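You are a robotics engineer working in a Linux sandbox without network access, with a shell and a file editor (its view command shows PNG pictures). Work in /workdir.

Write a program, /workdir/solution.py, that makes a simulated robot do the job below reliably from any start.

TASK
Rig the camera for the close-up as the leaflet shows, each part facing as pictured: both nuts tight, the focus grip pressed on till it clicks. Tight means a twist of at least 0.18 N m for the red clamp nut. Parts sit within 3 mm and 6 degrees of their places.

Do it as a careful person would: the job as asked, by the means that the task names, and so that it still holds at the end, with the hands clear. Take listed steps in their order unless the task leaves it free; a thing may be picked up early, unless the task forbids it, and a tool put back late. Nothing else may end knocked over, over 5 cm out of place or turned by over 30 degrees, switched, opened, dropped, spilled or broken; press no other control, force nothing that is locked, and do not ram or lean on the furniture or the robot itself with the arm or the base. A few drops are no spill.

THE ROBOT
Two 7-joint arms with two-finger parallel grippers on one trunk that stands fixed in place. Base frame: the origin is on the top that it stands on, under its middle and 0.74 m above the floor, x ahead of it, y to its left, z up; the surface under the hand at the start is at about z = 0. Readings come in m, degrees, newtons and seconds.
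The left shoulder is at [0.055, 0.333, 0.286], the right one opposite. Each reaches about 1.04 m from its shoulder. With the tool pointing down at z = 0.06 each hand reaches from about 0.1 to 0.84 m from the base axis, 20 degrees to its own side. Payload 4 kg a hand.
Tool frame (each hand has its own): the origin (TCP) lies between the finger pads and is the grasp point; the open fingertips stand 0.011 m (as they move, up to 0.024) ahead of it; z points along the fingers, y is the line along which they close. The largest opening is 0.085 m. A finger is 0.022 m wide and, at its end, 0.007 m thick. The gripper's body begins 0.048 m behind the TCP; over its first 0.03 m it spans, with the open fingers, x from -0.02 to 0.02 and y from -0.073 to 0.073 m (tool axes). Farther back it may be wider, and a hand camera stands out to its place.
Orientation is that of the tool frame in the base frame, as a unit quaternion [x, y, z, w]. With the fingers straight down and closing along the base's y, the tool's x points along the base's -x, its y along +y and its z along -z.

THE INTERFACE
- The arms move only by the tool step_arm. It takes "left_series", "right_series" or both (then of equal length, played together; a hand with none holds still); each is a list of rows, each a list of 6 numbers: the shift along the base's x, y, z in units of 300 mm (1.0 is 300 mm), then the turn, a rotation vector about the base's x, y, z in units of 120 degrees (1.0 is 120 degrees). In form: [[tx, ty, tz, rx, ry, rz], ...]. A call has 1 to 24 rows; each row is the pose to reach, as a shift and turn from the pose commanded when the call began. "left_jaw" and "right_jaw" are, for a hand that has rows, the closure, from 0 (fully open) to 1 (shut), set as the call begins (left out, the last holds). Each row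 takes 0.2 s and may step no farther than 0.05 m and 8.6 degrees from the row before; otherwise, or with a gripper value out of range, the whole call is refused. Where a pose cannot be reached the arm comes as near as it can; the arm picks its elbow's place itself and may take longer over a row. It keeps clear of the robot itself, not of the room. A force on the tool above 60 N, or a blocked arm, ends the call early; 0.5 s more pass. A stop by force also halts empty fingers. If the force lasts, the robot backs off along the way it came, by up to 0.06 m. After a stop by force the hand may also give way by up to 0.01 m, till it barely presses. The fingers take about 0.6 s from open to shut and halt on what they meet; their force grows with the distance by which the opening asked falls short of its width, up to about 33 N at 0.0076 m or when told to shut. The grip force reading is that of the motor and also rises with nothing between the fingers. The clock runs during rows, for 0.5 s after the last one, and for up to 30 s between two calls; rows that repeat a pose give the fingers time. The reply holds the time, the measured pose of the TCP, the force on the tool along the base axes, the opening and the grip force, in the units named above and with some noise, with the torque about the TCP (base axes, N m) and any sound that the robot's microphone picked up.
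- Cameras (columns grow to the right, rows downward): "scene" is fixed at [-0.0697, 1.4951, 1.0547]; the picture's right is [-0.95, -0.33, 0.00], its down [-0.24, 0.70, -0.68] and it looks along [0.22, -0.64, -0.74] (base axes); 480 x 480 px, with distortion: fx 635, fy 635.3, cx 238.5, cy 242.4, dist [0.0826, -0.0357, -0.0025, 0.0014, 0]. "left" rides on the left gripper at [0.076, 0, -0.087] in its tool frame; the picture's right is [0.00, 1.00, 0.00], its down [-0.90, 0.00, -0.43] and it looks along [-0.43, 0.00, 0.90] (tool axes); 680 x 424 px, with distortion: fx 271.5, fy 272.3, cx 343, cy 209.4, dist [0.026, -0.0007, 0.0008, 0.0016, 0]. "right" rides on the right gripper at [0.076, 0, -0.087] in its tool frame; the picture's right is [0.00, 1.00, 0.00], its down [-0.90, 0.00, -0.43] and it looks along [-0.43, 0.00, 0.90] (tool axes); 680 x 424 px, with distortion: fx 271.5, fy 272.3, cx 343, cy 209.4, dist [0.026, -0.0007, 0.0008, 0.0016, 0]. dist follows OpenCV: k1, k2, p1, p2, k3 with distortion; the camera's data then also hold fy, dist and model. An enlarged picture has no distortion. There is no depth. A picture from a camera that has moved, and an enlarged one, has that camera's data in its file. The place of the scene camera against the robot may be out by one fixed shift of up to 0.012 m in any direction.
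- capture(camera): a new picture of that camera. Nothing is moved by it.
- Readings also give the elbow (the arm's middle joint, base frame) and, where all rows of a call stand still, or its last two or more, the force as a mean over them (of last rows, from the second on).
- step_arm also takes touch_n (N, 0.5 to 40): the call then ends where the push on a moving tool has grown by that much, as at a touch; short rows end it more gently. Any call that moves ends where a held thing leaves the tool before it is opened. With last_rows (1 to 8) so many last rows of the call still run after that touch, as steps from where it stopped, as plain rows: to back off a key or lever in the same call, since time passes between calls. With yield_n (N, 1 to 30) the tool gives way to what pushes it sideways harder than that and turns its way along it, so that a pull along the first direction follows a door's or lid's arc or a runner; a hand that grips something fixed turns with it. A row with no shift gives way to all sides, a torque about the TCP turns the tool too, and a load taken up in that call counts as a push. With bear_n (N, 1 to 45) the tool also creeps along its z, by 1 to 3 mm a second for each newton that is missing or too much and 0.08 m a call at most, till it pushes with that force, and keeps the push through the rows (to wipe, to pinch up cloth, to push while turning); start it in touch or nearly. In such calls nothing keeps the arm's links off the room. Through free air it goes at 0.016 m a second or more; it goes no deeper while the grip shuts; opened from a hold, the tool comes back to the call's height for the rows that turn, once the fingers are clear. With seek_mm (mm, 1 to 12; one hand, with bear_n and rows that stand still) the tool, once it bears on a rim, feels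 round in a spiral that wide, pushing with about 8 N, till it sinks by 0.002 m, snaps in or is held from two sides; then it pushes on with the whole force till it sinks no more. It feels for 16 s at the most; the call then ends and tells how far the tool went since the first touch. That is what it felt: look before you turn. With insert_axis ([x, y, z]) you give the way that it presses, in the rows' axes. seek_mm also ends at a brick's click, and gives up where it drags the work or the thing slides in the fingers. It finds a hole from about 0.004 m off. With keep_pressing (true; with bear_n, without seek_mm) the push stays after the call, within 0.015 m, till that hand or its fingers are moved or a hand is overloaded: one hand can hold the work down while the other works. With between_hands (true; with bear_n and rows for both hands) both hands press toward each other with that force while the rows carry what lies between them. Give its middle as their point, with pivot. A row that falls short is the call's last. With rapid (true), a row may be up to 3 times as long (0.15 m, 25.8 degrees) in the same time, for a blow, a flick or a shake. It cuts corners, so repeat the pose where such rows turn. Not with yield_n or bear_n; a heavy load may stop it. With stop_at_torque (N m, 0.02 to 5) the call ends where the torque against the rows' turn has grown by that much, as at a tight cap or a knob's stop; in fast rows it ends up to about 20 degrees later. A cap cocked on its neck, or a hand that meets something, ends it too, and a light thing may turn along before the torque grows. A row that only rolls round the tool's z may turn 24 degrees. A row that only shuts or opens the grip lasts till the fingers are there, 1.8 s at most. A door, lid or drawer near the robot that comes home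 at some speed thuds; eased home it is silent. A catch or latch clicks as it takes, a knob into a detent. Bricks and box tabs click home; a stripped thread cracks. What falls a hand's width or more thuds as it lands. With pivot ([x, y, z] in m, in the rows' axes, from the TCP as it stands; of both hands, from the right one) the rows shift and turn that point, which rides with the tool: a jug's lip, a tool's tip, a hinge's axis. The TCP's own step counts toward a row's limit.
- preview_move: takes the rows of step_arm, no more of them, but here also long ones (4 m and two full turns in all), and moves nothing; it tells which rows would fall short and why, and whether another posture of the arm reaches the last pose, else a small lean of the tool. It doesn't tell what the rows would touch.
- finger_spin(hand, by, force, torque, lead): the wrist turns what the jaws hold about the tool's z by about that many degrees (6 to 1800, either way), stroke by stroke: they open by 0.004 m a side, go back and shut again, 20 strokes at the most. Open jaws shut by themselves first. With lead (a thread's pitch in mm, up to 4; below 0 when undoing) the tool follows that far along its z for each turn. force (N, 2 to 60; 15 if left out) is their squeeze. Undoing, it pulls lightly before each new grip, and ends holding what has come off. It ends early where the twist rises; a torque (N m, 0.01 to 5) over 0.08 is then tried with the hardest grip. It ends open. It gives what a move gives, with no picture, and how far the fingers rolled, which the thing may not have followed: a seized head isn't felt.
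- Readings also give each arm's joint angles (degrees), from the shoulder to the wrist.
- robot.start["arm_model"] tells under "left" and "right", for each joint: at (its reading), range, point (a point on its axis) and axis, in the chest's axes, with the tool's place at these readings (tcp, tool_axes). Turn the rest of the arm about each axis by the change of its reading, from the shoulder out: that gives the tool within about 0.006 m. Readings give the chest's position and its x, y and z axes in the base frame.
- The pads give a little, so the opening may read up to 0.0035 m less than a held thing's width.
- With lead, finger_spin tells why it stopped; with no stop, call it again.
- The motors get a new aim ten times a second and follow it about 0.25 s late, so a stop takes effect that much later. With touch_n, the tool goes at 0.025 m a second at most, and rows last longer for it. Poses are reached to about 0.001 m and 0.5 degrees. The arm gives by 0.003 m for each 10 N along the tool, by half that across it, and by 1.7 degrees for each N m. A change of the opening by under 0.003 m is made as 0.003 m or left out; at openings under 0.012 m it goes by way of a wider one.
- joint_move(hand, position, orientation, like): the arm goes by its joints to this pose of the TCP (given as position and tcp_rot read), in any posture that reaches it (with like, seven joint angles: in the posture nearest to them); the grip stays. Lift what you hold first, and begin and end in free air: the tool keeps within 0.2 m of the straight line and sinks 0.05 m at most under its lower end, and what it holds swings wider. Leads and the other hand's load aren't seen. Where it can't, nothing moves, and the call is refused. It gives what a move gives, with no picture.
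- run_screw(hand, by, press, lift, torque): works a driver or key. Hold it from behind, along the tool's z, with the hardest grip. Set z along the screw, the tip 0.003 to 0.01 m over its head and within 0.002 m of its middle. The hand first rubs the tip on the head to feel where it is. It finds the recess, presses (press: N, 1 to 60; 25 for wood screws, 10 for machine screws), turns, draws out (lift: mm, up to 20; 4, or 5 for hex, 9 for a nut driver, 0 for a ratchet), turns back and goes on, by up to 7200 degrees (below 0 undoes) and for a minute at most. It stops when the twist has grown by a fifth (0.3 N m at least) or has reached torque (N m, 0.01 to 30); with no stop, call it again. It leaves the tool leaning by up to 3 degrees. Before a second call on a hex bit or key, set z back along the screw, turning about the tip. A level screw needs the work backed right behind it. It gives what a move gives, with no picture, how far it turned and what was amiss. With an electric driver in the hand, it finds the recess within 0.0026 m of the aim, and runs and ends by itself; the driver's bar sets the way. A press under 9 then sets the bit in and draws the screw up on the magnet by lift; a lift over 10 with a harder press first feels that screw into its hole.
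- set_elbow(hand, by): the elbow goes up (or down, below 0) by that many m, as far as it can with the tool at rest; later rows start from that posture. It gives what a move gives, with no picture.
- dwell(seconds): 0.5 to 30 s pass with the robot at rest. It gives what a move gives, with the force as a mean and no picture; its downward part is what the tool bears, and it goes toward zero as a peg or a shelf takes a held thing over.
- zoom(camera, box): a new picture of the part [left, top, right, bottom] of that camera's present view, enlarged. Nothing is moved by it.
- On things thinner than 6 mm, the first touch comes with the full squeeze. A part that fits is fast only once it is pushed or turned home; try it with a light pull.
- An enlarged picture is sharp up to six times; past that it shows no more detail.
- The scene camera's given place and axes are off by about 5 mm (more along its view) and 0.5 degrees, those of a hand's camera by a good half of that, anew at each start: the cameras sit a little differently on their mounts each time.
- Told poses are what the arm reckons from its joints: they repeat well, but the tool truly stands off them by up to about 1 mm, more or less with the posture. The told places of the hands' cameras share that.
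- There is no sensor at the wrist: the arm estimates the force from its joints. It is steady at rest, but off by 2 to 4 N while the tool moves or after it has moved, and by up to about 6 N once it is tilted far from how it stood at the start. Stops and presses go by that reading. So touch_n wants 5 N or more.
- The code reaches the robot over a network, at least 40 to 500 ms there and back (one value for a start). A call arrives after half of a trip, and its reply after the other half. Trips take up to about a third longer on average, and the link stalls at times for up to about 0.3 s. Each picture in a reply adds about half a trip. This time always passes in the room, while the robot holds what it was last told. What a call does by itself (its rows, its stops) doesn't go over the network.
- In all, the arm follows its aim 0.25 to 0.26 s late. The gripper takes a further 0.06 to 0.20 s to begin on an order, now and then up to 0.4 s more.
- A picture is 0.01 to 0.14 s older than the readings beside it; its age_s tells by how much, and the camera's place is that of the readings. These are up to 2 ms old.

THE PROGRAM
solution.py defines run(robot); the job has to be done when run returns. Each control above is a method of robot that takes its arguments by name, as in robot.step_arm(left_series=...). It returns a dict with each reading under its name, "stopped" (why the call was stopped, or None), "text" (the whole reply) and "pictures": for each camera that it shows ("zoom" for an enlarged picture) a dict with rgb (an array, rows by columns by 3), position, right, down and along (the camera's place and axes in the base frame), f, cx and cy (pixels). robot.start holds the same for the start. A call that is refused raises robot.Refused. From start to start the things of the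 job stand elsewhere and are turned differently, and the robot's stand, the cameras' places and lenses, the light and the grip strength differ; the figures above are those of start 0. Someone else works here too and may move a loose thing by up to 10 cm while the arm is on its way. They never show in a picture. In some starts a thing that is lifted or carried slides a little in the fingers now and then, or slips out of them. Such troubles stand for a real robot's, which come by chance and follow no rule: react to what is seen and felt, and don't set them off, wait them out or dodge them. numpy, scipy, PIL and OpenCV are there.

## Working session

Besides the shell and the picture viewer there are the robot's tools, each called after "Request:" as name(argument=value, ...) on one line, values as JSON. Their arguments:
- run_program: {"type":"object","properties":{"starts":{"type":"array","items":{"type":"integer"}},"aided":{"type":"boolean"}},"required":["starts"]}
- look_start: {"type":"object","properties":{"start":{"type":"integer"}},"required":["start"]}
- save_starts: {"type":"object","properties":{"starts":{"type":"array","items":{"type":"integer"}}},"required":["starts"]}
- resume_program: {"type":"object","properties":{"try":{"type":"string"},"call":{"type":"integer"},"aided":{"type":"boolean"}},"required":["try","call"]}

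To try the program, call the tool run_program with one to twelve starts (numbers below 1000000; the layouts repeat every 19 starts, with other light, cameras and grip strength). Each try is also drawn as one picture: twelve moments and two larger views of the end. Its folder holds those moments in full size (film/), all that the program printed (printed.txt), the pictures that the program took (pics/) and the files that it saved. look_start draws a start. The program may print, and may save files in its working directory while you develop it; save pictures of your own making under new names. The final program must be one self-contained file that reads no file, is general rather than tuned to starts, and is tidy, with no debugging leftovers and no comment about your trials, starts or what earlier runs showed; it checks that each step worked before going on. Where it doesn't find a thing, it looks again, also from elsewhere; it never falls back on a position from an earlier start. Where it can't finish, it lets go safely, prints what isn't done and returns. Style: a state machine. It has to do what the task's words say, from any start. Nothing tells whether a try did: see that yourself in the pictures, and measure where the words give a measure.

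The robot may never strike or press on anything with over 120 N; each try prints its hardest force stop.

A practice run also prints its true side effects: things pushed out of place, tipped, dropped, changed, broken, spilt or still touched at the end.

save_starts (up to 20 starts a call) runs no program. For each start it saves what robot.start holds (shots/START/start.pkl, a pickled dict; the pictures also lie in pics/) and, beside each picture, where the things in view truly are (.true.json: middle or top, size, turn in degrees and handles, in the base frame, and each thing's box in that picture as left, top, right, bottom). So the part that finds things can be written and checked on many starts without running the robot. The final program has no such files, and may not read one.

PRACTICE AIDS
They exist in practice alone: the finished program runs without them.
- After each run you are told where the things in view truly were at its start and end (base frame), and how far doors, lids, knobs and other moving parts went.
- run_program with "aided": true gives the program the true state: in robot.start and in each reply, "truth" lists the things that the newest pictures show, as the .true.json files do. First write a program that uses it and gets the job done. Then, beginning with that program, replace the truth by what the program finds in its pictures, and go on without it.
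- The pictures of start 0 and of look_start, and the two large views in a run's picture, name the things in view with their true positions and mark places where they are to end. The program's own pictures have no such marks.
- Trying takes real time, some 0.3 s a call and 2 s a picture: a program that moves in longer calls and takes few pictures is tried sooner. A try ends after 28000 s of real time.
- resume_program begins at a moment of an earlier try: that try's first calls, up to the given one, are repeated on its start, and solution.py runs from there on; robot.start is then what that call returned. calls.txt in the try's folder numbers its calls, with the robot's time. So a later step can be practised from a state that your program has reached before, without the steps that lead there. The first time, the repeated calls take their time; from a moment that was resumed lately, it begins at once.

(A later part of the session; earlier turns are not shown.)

View /workdir/w/a.png

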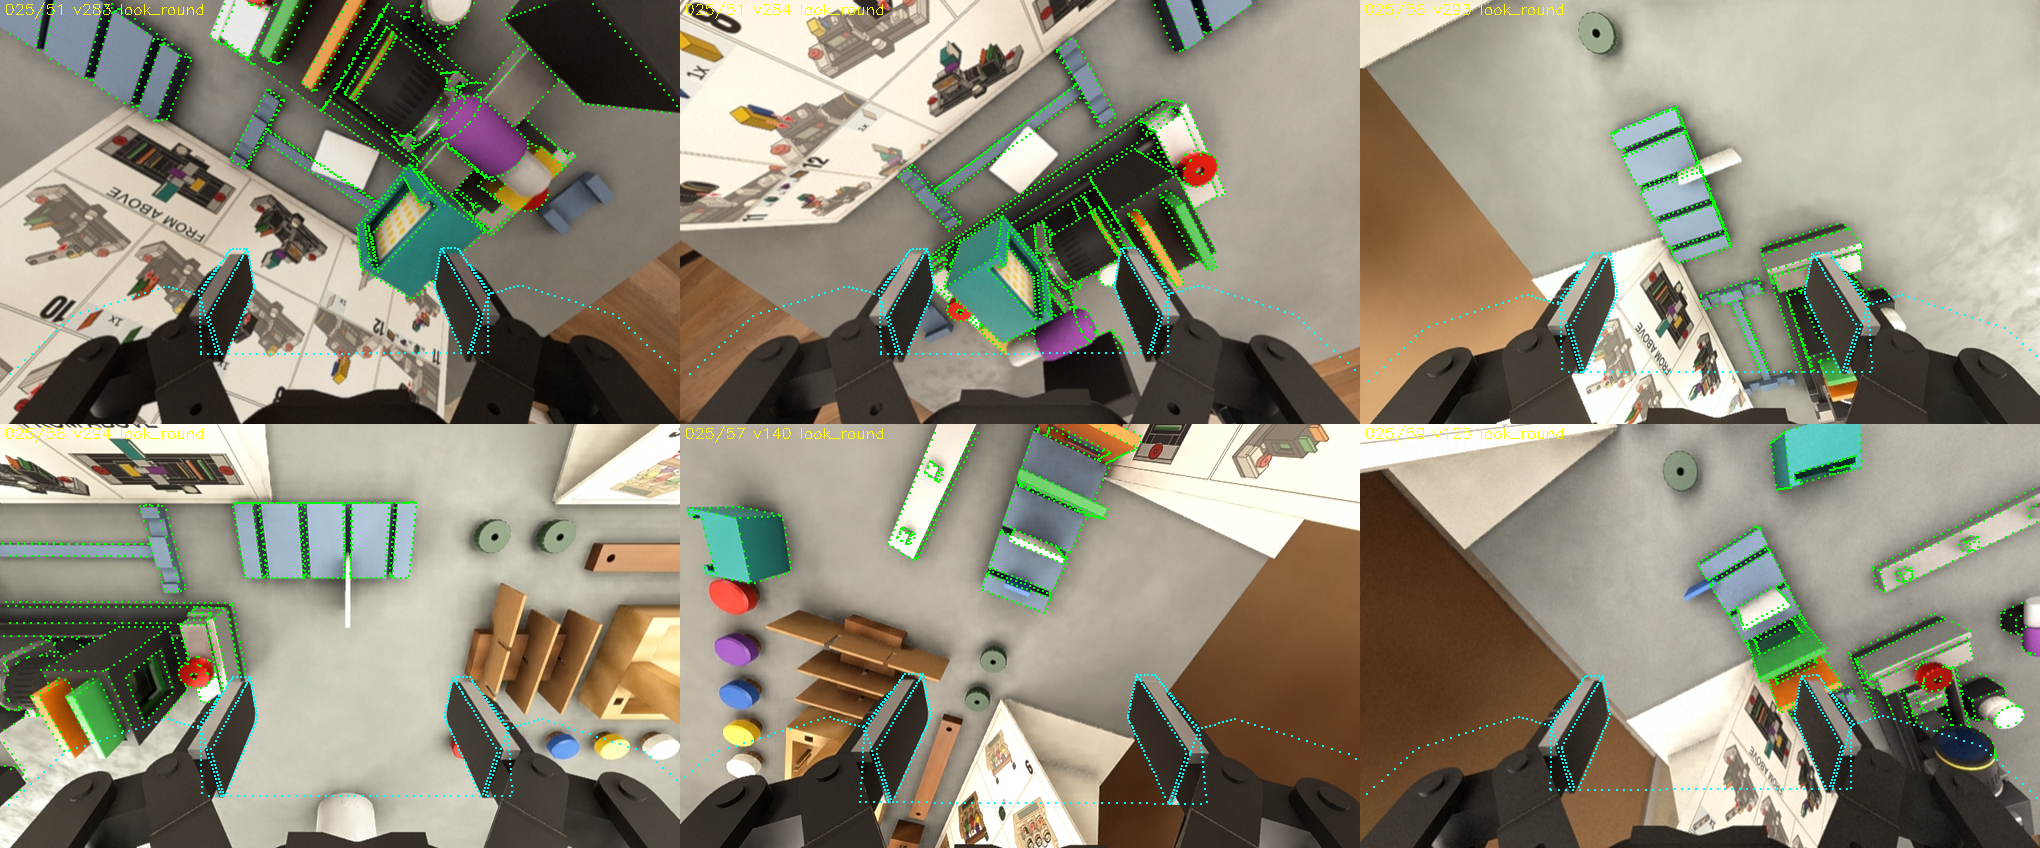

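```bash
cd /workdir; wc -l w/src/*.py; cat /tmp/cfg.py
```

```text
   230 w/src/10_geometry.py
   283 w/src/20_parts.py
   374 w/src/30_vision.py
   251 w/src/40_bench.py
   244 w/src/50_arm.py
   341 w/src/60_planner.py
   259 w/src/70_pilot.py
   509 w/src/80_job.py
  2491 total
GO_ON=True
_r=np.random.default_rng(START)
_w=np.array([.4,.4,.7,.7,.5,.5,.8,.8,1,2,2,.8,1.2,1.2,1,1,1,1,1.6])
DROPS={START:{int(s):int(_r.choice([0,0,0,2,4,6])) for s in _r.choice(19,4,replace=False,p=_w/_w.sum())}}
```

```bash
cd /workdir; cat w/src/10_geometry.py w/src/20_parts.py
```

```text
import math
from collections import Counter
from contextlib import suppress
from dataclasses import dataclass, replace
from functools import cached_property, lru_cache
from itertools import islice, product

import cv2
import numpy as np
from scipy.spatial import cKDTree
from scipy.spatial.transform import Rotation

MM = 0.001
UP = np.array([0.0, 0.0, 1.0])
DARK, METAL, WHITE, RED, YELLOW, TEAL, PURPLE, GREEN, ORANGE, BLUE, SLATE, HOLE, CHROME, SCREEN = range(14)


# ---------------------------------------------------------------- poses and solids

def pose(x=0.0, y=0.0, z=0.0, yaw=0.0):
    """A 4 x 4 pose: a shift in metres and a turn about z in degrees."""
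    c, s = math.cos(math.radians(yaw)), math.sin(math.radians(yaw))
    return np.array([[c, -s, 0, x], [s, c, 0, y], [0, 0, 1, z], [0, 0, 0, 1.0]])


def shift(vector):
    return pose(*vector)


def turn(axis, degrees):
    result = np.eye(4)
    result[:3, :3] = Rotation.from_rotvec(np.asarray(axis, float) * degrees, degrees=True).as_matrix()
    return result


def inverse(frame):
    result = np.eye(4)
    result[:3, :3] = frame[:3, :3].T
    result[:3, 3] = -frame[:3, :3].T @ frame[:3, 3]
    return result


def apply(frame, points):
    return np.asarray(points) @ frame[:3, :3].T + frame[:3, 3]


def nudged(frame, step):
    """The frame shifted by step[:3] and turned about its own origin by the rotation vector step[3:]."""
    result = frame.copy()
    result[:3, :3] = Rotation.from_rotvec(step[3:6]).as_matrix() @ frame[:3, :3]
    result[:3, 3] += step[:3]
    return result


def difference(start, end):
    """The step with which `nudged` takes start to end."""
    spin = Rotation.from_matrix(end[:3, :3] @ start[:3, :3].T).as_rotvec()
    return np.r_[end[:3, 3] - start[:3, 3], spin]


def apart(first, second):
    """Distance (m) and angle (degrees) between two poses."""
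    step = difference(first, second)
    return np.linalg.norm(step[:3]), math.degrees(np.linalg.norm(step[3:]))


def yaw_of(frame):
    return math.degrees(math.atan2(frame[1, 0], frame[0, 0]))


def tilt_of(frame):
    """The angle in degrees between a frame's z and the vertical."""
    return math.degrees(math.acos(np.clip(frame[2, 2], -1, 1)))


def raised(frame, height, way=UP):
    return shift(way * height) @ frame


def swivelled(frame, point, axis, degrees):
    """The frame turned about a line through a point; both are given in the base frame."""
    return shift(point) @ turn(axis, degrees) @ shift(-point) @ frame


def wrap(degrees):
    return (degrees + 180.0) % 360.0 - 180.0


def unit(vectors):
    return vectors / np.maximum(np.linalg.norm(vectors, axis=-1, keepdims=True), 1e-12)


def box(x, y, z, tint, taper=(0, 0)):
    """A convex solid as two rings of corners (mm); the taper narrows the top."""
    def ring(height, dx, dy):
        x0, x1, y0, y1 = x[0] + dx, x[1] - dx, y[0] + dy, y[1] - dy
        return [(x0, y0, height), (x1, y0, height), (x1, y1, height), (x0, y1, height)]
    return np.array(ring(z[0], 0, 0), float), np.array(ring(z[1], *taper), float), tint


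def drum(axis, middle, radius, span, tint, end_radius=None, sides=24):
    """A cylinder or cone along x (axis 0) or z (axis 2); middle holds the two other coordinates."""
    angles = np.arange(sides) * 2 * math.pi / sides

    def ring(r, at):
        a, b, c = middle[0] + r * np.cos(angles), middle[1] + r * np.sin(angles), np.full(sides, float(at))
        return np.stack([c, a, b] if axis == 0 else [a, b, c], axis=1)
    return ring(radius, span[0]), ring(end_radius or radius, span[1]), tint


def both(half):
    return (-half, half)


class Shape:
    """A rigid thing made of convex solids, in its own frame; its edges are rounded by `fillet` mm."""

    def __init__(self, solids, fillet=0.0):
        self.fillet = fillet * MM
        self.rings = [(low * MM, high * MM) for low, high, _ in solids]
        normals, offsets, tints, starts, edges, bounds = [], [], [], [], [], []
        for low, high, tint in solids:
            low, high, n, first = low * MM, high * MM, len(low), len(normals)
            corners = np.vstack([low, high])
            faces = [np.array([low[i], low[(i + 1) % n], high[(i + 1) % n], high[i]]) for i in range(n)]
            for face in faces + [low, high]:
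                spokes = face - face.mean(0)
                normal = unit(np.cross(spokes, np.roll(spokes, -1, 0)).sum(0) * 1e12)
                normal *= np.sign(normal @ (face.mean(0) - corners.mean(0)))
                normals.append(normal)
                offsets.append(normal @ face.mean(0))
                tints.append(tint)
            for i in range(n):
                j = (i + 1) % n
                edges.append((low[i], high[i], first + (i - 1) % n, first + i, n > 8))
                edges.append((low[i], low[j], first + i, first + n, False))
                edges.append((high[i], high[j], first + i, first + n + 1, False))
            starts.append(first)
            bounds.append((corners.min(0), corners.max(0)))
        self.normals, self.offsets, self.tints = np.array(normals), np.array(offsets), np.array(tints)
        self.starts, self.bounds = np.array(starts), np.array(bounds)
        self.tails, self.heads, self.left, self.right, self.smooth = (np.array(v) for v in zip(*edges))
        self.vertices = np.vstack([ring for rings in self.rings for ring in rings])
        self.low, self.high = self.bounds[:, 0].min(0), self.bounds[:, 1].max(0)
        self.middle = (self.low + self.high) / 2
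        self.radius = np.linalg.norm(self.high - self.low) / 2
        self.corners = np.stack(np.meshgrid(*zip(self.low, self.high)), -1).reshape(-1, 3)

    def distance(self, points):
        """A lower bound on each point's distance from the shape, below zero inside it."""
        return np.maximum.reduceat(points @ self.normals.T - self.offsets, self.starts, axis=1).min(1)

    def grounded(self, frame):
        """The frame lifted or lowered till the shape touches the table."""
        return raised(frame, -apply(frame, self.vertices)[:, 2].min())

    def skin(self, spacing):
        """Points spread over the surface of the solids."""
        points = []
        for low, high in self.rings:
            ring = np.hstack([low, high])
            lengths = np.r_[0, np.cumsum(np.linalg.norm(np.roll(low, -1, 0) - low, axis=1))]
            marks = np.arange(0, lengths[-1], spacing)
            if len(low) <= 8:
                marks = np.r_[marks, lengths[:-1]]
            ring = np.stack([np.interp(marks, lengths, np.r_[column, column[0]]) for column in ring.T], 1)
            rows = int(np.linalg.norm(high - low, axis=1).max() / spacing) + 2
            points += [ring[:, :3] + (ring[:, 3:] - ring[:, :3]) * t for t in np.linspace(0, 1, rows)]
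            for cap in (ring[:, :3], ring[:, 3:]):
                rows = int(np.linalg.norm(cap - cap.mean(0), axis=1).min() / spacing) + 1
                points += [cap.mean(0) + (cap - cap.mean(0)) * t for t in np.arange(rows) / rows]
        points = np.vstack(points)
        return points[np.unique(np.round(points / spacing * 2), axis=0, return_index=True)[1]]

    @cached_property
    def probe(self):
        """Points spread over the faces, away from the edges, for checking colours."""
        random, points = np.random.default_rng(0), []
        for low, high in self.rings:
            after, later = np.roll(low, -1, 0), np.roll(high, -1, 0)
            hubs = [np.tile(ring.mean(0), (len(low), 1)) for ring in (low, high)]
            for a, b, c in ((low, after, high), (after, later, high), (hubs[0], low, after), (hubs[1], high, later)):
                areas = np.linalg.norm(np.cross(b - a, c - a), axis=1) * 90 / self.radius ** 2
                index = np.repeat(np.arange(len(a)), (areas + random.random(len(a))).astype(int))
                mix = random.dirichlet((1.5, 1.5, 1.5), len(index))
                points.append(a[index] * mix[:, :1] + b[index] * mix[:, 1:2] + c[index] * mix[:, 2:])
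        return np.vstack(points)

    def cast(self, eye, rays):
        """For unit rays from the eye: the distance to the first hit (inf if none) and the face hit."""
        depth, face = np.full(len(rays), np.inf), np.zeros(len(rays), int)
        near = np.linalg.norm(np.cross(rays, self.middle - eye), axis=1) < self.radius + MM
        if near.any():
            slope = rays[near] @ self.normals.T
            reach = (self.offsets - self.normals @ eye) / np.where(np.abs(slope) < 1e-9, 1e-9, slope)
            entering = np.where(slope <= -1e-9, reach, -np.inf)
            enter = np.maximum.reduceat(entering, self.starts, axis=1)
            leave = np.minimum.reduceat(np.where(slope > -1e-9, reach, np.inf), self.starts, axis=1)
            enter[(enter > leave) | (enter < 0)] = np.inf
            solid = enter.argmin(1)
            depth[near] = enter.min(1)
            own = np.searchsorted(self.starts, np.arange(len(self.normals)), 'right') - 1 == solid[:, None]
            face[near] = np.where(own, entering, -np.inf).argmax(1)
        return depth, face

    def outline(self, eye, spacing):
        """Points on the edges that can be seen from the eye, with their directions."""
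        facing = self.normals @ eye > self.offsets
        a, b = facing[self.left], facing[self.right]
        chosen = np.flatnonzero(np.where(self.smooth, a != b, a | b) & (self.tints[self.left] < CHROME))
        lengths = np.linalg.norm(self.heads - self.tails, axis=1)[chosen]
        marks = np.arange(spacing / 2, lengths.sum(), spacing)
        index = np.searchsorted(np.cumsum(lengths), marks)
        share = 1 - (np.cumsum(lengths)[index] - marks) / lengths[index]
        edge = chosen[index]
        along = self.heads[edge] - self.tails[edge]
        points = self.tails[edge] + along * share[:, None]
        rays, distance = unit(points - eye), np.linalg.norm(points - eye, axis=1)
        aside = unit(np.cross(along, rays)) * 0.15 * MM
        depth, face = self.cast(eye, np.vstack([rays, unit(points + aside - eye), unit(points - aside - eye)]))
        (own, one, two), (_, face1, face2) = np.minimum(depth, 9).reshape(3, -1), face.reshape(3, -1)
        seam = ((np.abs(one - two) < 2 * MM) & (self.tints[face1] == self.tints[face2])
                & ((self.normals[face1] * self.normals[face2]).sum(1) > 0.95))
        keep = (own > distance - 0.3 * MM) & ~seam
        left, right = self.normals[self.left[edge]], self.normals[self.right[edge]]
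        outward = np.where((a != b)[edge, None], unit(aside), unit(left + right))
        outward *= np.sign((outward * (left + right)).sum(1))[:, None]
        inset = np.maximum((outward * (left + right)).sum(1) - 1, 0) * (np.abs((left * right).sum(1)) < 0.1)
        inset *= self.tints[self.left[edge]] != HOLE
        return (points - outward * (inset * self.fillet)[:, None])[keep], unit(along[keep])


# ---------------------------------------------------------------- the kit (all sizes in mm)
# The sled's x runs from the camera toward the hood; its focus block is on the -y side.

def span(sign, a, b):
    return sorted((sign * a, sign * b))


def tenon(x, y, z):
    return [box(x, y, (z[0], z[1] - 2), METAL), box(x, y, (z[1] - 2, z[1]), METAL, (1.2, 1.2))]


def opening(x, y, top):
    return box(x, y, (top - 1, top + 0.05), HOLE)


def socket(x, y):
    return box(both(x / 2), both(y / 2), (-0.05, 1), HOLE)


def bore(radius, bottom, top):
    return drum(2, (0, 0), radius, (bottom - 0.05, top + 0.05), HOLE, sides=16)


def pin(middle, radius, z):
    return [drum(2, middle, radius, (z[0], z[1] - 1), METAL, sides=12),
            drum(2, middle, radius, (z[1] - 1, z[1]), METAL, radius - 1, sides=12)]


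def sled_shape():
    solids = [box(both(154.5), both(50), (0, 15), DARK), box((1, 39), (-85.7, -49), (0, 29.7), DARK),
              *pin((20, -68), 4.1, (29.7, 42.3)), box((26, 40.2), both(12), (15, 53.4), METAL),
              box((62, 98.2), both(19), (15, 37.8), METAL), *tenon((71.9, 88.2), both(12.1), (37.8, 47.2)),
              box((-83.1, -17), both(19), (15, 39.8), METAL), *tenon((-70.2, -29.8), both(8.1), (39.8, 52.3))]
    for end in (-1, 1):
        saddle = span(end, 123, 147.3)
        solids += [box(span(end, 147.3, 154.2), both(50), (15, 45.9), METAL), box(saddle, both(50), (15, 22.3), METAL),
                   *pin((end * STUD, 0), 3, (34.2, 64.2))]
        for y in (both(22), (38, 50), (-50, -38)):
            solids += [box(saddle, y, (22.3, 31.2), METAL), box(saddle, y, (31.2, 34.2), METAL, (0, 1.9))]
    return Shape(solids, 0.7)


def camera_shape():
    solids = [box(both(35), both(29), (0, 71.8), DARK), opening((-31.1, -8.9), both(19.1), 71.8),
              opening((-3.2, 2.1), both(12.6), 71.8), *tenon((14.9, 27.1), both(12.1), (71.8, 81)),
              box((35, 46.1), both(29.1), (8.6, 12.6), METAL), box((-28, 8), (-29.05, -28), (45, 65), SCREEN),
              socket(41.4, 17.2)]
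    for side in (-1, 1):
        solids += [box((35, 46.1), span(side, 25.6, 29.1), (12.6, 50), METAL),
                   box((39.8, 46.1), span(side, 19.6, 25.6), (12.6, 50), METAL)]
    return Shape(solids, 0.9)


def floodlight_shape():
    solids = [box(both(14), both(27), (0, 46), TEAL), box((14, 22.8), both(27), (0, 7), TEAL), socket(11, 11)]
    for side in (-1, 1):
        solids += [box((14, 22.8), span(side, 22.6, 27), (7, 46), TEAL),
                   box((19.2, 22.8), span(side, 19, 22.6), (7, 46), TEAL)]
    return Shape(solids, 0.7)


def lens_shape():
    rings = [(25, -31.1, -28, METAL), (19.1, -28, -20, CHROME), (24, -20, 24, DARK), (24, 24, 27.2, YELLOW),
             (24, 27.2, 32, DARK)]
    return Shape([drum(0, (0, 0), radius, (a, b), tint, sides=32) for radius, a, b, tint in rings])


def hood_shape():
    slots = [opening(span(side, 8.3, 15.7), both(31), 78) for side in (-1, 1)]
    return plain(48, 76, 78, DARK, 1.0, *slots, box(both(24.05), both(23.5), (21.5, 65.7), HOLE), socket(17.3, 25.2))


def filter_shape(tint):
    sides = [box(both(3), span(side, 22.4, 30), (7.6, 51.6), tint) for side in (-1, 1)]
    return Shape([*sides, *(box(both(3), both(30), z, tint) for z in ((0, 7.6), (51.6, 85)))], 0.5)


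def bar_shape():
    tenons = [solid for y in (-60, 0, 60) for solid in tenon(both(5), (y - 5, y + 5), (14, 25.2))]
    return plain(26, 156, 14, METAL, 0.4, *tenons, socket(13.2, 25.2))


def microphone_shape():
    return plain(24.2, 24.2, 18, DARK, 1.3, socket(11, 11), drum(0, (0, 29), 9, (-30, -4.3), CHROME),
                 drum(0, (0, 29), 12, (-4.3, 28.5), PURPLE), drum(0, (0, 29), 12, (28.5, 34), PURPLE, 8))


def card_rack_shape():
    cuts = (-80, -63.6, -56.4, -23.6, -16.4, 17.2, 22.8, 57.2, 62.8, 80)
    return Shape([box(both(80), both(33), (0, 4), SLATE)]
                 + [box(cuts[i:i + 2], both(33), (4, 19.7), SLATE) for i in range(0, 10, 2)], 0.3)


def sloped(foot, top, half, height, tint):
    """A solid whose extent in x changes from foot to top."""
    return box(foot, both(half), (0, 0), tint)[0], box(top, both(half), (height, height), tint)[0], tint


def trunk_shape():
    pole = drum(2, (0, 0), 19, (110, 0), DARK, sides=8)[0], drum(2, (-170, 0), 24, (800, 0), DARK, sides=8)[0], DARK
    return Shape([drum(2, (0, 0), 46, (0, 55), DARK, sides=12), drum(2, (0, 0), 36, (55, 92), DARK, sides=12),
                  box((-110, 73), both(27), (92, 122), DARK), pole])


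def plain(x, y, height, tint, fillet, *extras):
    return Shape([box(both(x / 2), both(y / 2), (0, height), tint), *extras], fillet)


STUD = 134.7
SHAPES = {
    'sled': sled_shape(),
    'rod': Shape([drum(0, (0, 0), 7.4, both(146), DARK)]),
    'clamp': plain(24, 90, 12, METAL, 0.3, bore(3.7, 0, 12)),
    'nut': Shape([drum(2, (0, 0), 8, (0, 5), RED), drum(2, (0, 0), 14.3, (5, 18.2), RED), bore(3.2, 0, 18.2)], 0.5),
    'grip': Shape([drum(2, (0, 0), 15.6, (0, 20.4), WHITE), bore(4.3, 0, 1)]),
    'camera': camera_shape(),
    'lens': lens_shape(),
    'cartridge': plain(4.1, 24, 36, BLUE, 0.1),
    'battery': plain(21, 37, 50, YELLOW, 0.3),
    'hood': hood_shape(),
    'green': filter_shape(GREEN),
    'orange': filter_shape(ORANGE),
    'bar': bar_shape(),
    'floodlight': floodlight_shape(),
    'microphone': microphone_shape(),
    'monitor': plain(68, 22, 52, DARK, 1.6, box(both(30), (-11.05, -10), (5, 47), SCREEN), socket(11, 11)),
    'diffuser': plain(4.2, 44, 60, WHITE, 0.1),
    'card rack': card_rack_shape(),
    'rod rack': Shape([box(span(end, 92, 108.2), both(40.3), (0, 11.6), SLATE) for end in (-1, 1)]
                      + [box(both(92), both(5.9), (0, 4.2), SLATE)], 0.3),
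    'leaflet': Shape([sloped((0, 3), (149, 152), 210, 262, WHITE)]),
    'leaflet stand': Shape([sloped((0, 193), (149, 155), 211, 264, WHITE)]),
    'trunk': trunk_shape(),
    'column': Shape([drum(2, (0, 0), 48, (0, 190), WHITE, sides=16), drum(2, (0, 0), 62, (190, 340), WHITE, sides=16)]),
}


@dataclass(frozen=True)
class Hold:
    """A way to grip a part: closing along its y (across 0) or its x (across 90), with sizes in mm."""
    across: float
    width: float
    height: float
    spot: tuple = (0, 0)
    cost: float = 0.0


@dataclass(frozen=True)
class Clasp:
    """A way to grip a part that has fallen: the axis to close along, the width there and the pads' middle (mm)."""
    axis: int
    width: float
    middle: tuple


def clasps(middle, *widths):
    """Clasps about one point along x, y and z, where a width is given."""
    return tuple(Clasp(axis, width, middle) for axis, width in enumerate(widths) if width)


@dataclass(frozen=True)
class Kind:
    """How a part is told apart and handled; heights are in mm.

    period: its look repeats every so many degrees about z (0 for a round one)
    proof: the least score that counts as having found it
    holds: how it is held for fitting, with the height of the fingertips
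    rest: its origin's height where it lies ready
    guide: how far above its seat the guides begin
    drop: how far above its seat it is let go
    pitch: how far the hand may lean while fitting it
    falls: the turns, as rotation vectors in degrees, that it may lie in after a fall
    clasps: how it is held to roll it upright again, or to take it from where it has fallen
    """
    period: int
    proof: float
    holds: tuple = ()
    rest: float = 0.0
    guide: float = 0.0
    drop: float = 0.0
    pitch: float = 36.0
    falls: tuple = ()
    clasps: tuple = ()


STANDING, INVERTED = (0, 0, 0), (0, 180, 0)
ON_FRONT, ON_BACK, ON_LEFT, ON_RIGHT = (0, 90, 0), (0, -90, 0), (-90, 0, 0), (90, 0, 0)
SIDES = (ON_FRONT, ON_BACK, ON_LEFT, ON_RIGHT)


def card(thickness, width, height, exposed, guide, proof):
    holds = (Hold(90, thickness, height - exposed), Hold(0, width, height - exposed, cost=6))
    spare = clasps((0, 0, height - 5.8), 0, width) + clasps((0, 0, height / 2), 0, width, height * (height < 80))
    return Kind(180, proof, holds, rest=4, guide=guide, falls=(ON_FRONT,), clasps=spare)


KINDS = {
    'sled': Kind(360, 0.33),
    'card rack': Kind(180, 0.3),
    'rod rack': Kind(180, 0.33),
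    'rod': Kind(180, 0.5, (Hold(0, 14.8, -4.5, (-2, 0)), *(Hold(0, 14.8, -4.5, (x, 0), 4) for x in both(30))),
                rest=13.6, guide=24, pitch=24, clasps=clasps((-60, 0, 0), 0, 14.8) + clasps((60, 0, 0), 0, 14.8)),
    'camera': Kind(360, 0.35, (Hold(0, 58, 42, (-1, 0)), Hold(0, 58, 56, (-1, 0), 0.6), Hold(90, 70, 56, cost=2)),
                   guide=13, falls=(*SIDES, (0, -170, 0)),
                   clasps=clasps((0, 0, 36), 0, 58) + clasps((0, 0, 62), 70) + clasps((5, 0, 36), 0, 0, 71.8)),
    'hood': Kind(180, 0.45, (Hold(90, 48, 65), Hold(0, 76, 52, cost=0.4), Hold(90, 48, 45, cost=0.1)),
                 guide=10, falls=(ON_FRONT, ON_LEFT, INVERTED), clasps=clasps((0, 0, 39), 48, 76, 78)),
    'lens': Kind(360, 0.35, (Hold(0, 48, -9, (2, 0)),), rest=24.7, guide=60, falls=(ON_FRONT, ON_BACK),
                 clasps=clasps((2, 0, 0), 0, 48) + clasps((0.45, 0, 0), 63.1)),
    'bar': Kind(180, 0.35, (Hold(90, 26, 3, (0, 27)), Hold(90, 26, 3, (0, -27))), guide=10, pitch=24,
                falls=(ON_FRONT, INVERTED), clasps=clasps((0, 45, 7), 26) + clasps((0, -45, 7), 26)),
    'floodlight': Kind(360, 0.3, (Hold(0, 54, 22, (1, 0)), Hold(90, 36.8, 26, (4.4, 0), 2)), guide=12, drop=0.7,
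                       falls=(*SIDES, INVERTED), clasps=clasps((0, 0, 23), 0, 54, 46) + clasps((4.4, 21, 23), 36.8)
                       + clasps((4.4, -21, 23), 36.8)),
    'battery': Kind(180, 0.4, (Hold(0, 37, 35), Hold(90, 21, 30, cost=1)),
                    guide=31, falls=(ON_FRONT, ON_LEFT), clasps=clasps((0, 0, 25), 21, 37, 50)),
    'microphone': Kind(360, 0.38, (Hold(0, 24, 9),), guide=12, drop=0.4, falls=(ON_LEFT, ON_RIGHT, (0, 44, 0), (0, -48, 0)),
                       clasps=clasps((2, 0, 29), 64) + clasps((6, 0, 29), 0, 24) + clasps((0, 0, 9), 24.2, 24.2)
                       + clasps((3, 0, 20.5), 0, 0, 41)),
    'monitor': Kind(360, 0.45, (Hold(0, 22, 28), Hold(90, 68, 28, cost=0.6)), guide=12, drop=0.7,
                    falls=(*SIDES, INVERTED), clasps=clasps((0, 0, 26), 68, 22, 52)),
    'clamp': Kind(180, 0.42, (Hold(90, 24, 2), *(Hold(90, 24, 4.5, (0, y), 0.1 + abs(y) / 16) for y in (0, 32, -32))),
                  guide=27, drop=5.8, pitch=0, falls=(ON_FRONT,), clasps=clasps((0, 0, 6), 24)),
    'grip': Kind(0, 0.42, (Hold(0, 31, 5),),
                 guide=13, drop=1.5, pitch=0, falls=(ON_FRONT, INVERTED), clasps=clasps((0, 0, 10.2), 0, 31, 20.4)),
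    'nut': Kind(0, 0.4, (Hold(0, 28.6, 6.5),), guide=15, drop=5, pitch=0, falls=(ON_FRONT, INVERTED),
                clasps=clasps((0, 0, 11.6), 0, 28.6) + clasps((0, 0, 9.1), 0, 0, 18.2)),
    'green': card(6, 60, 85, 16, 66, 0.3),
    'orange': card(6, 60, 85, 16, 66, 0.33),
    'cartridge': card(4.1, 24, 36, 15, 17, 0.23),
    'diffuser': card(4.2, 44, 60, 16, 40, 0.26),
}
CARDS = ('green', 'orange', 'cartridge', 'diffuser')
BLOCKS = ('clamp', 'battery', 'cartridge', 'diffuser')
STOREY = 0.045


def lying(kind, spin):
    """A part's pose on the bare table, turned by a rotation vector, with its middle over the origin."""
    return SHAPES[kind].grounded(turn(spin, 1) @ shift(-SHAPES[kind].middle))


def twins(kind, frame):
    """The poses in which a part looks the same as in this one."""
    return [frame @ pose(yaw=yaw) for yaw in range(0, 360, KINDS[kind].period or 360)]


def upended(kind, frame):
    """The pose in which a part fills the same room with its top where its foot was."""
    return frame @ swivelled(np.eye(4), SHAPES[kind].middle, (1, 0, 0), 180)


@lru_cache(maxsize=None)
def leanings(kind):
    """Poses of a part that leans on other things or lies on top of them, with its middle over the origin."""
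    shape, period = SHAPES[kind], KINDS[kind].period
    step = min(math.degrees(0.012 / shape.radius), 22)
    tilts = np.linspace(0, 180, 2 * round(90 / step) + 1)
    if kind in ('rod', 'lens'):
        spins = [(0, tilt - 90, 0) for tilt in tilts]
    else:
        counts = np.maximum(np.round(period * np.sin(np.radians(tilts)) / step), 1)
        spins = [pose(yaw=period * i / count)[:3, 1] * tilt for tilt, count in zip(tilts, counts) for i in np.arange(count)]
    poses = [lying(kind, spin) for spin in spins]
    return [raised(at, lift) for at in poses for lift in np.arange(0, STOREY, 0.011) if apply(at, shape.middle)[2] + lift < 0.066]


# The leaflet's steps in their order: the part, what it sits on, and where in that thing's frame.
LEAFLET = [
    ('rod', 'sled', (0, 30, 29.8)), ('rod', 'sled', (0, -30, 29.8)),
    ('clamp', 'sled', (-134.5, 0, 37.3)), ('clamp', 'sled', (134.5, 0, 37.3)),
    ('nut', 'sled', (-STUD, 0, 49.3)), ('nut', 'sled', (STUD, 0, 49.3)), ('grip', 'sled', (20, -68, 30)),
    ('camera', 'sled', (-50, 0, 39.8)),
    ('lens', 'camera', (66.9, 0, 37.6)),
    ('cartridge', 'camera', (-0.55, 0, 55.8)), ('battery', 'camera', (-20, 0, 41.8)),
    ('hood', 'sled', (80, 0, 37.8)),
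    ('orange', 'hood', (-12, 0, 13)), ('green', 'hood', (12, 0, 13)),
    ('bar', 'camera', (21, 0, 71.8)),
    ('microphone', 'bar', (0, 0, 14)), ('floodlight', 'bar', (0, 60, 14)), ('monitor', 'bar', (0, -60, 14)),
    ('diffuser', 'floodlight', (16.6, 0, 7)),
]
```

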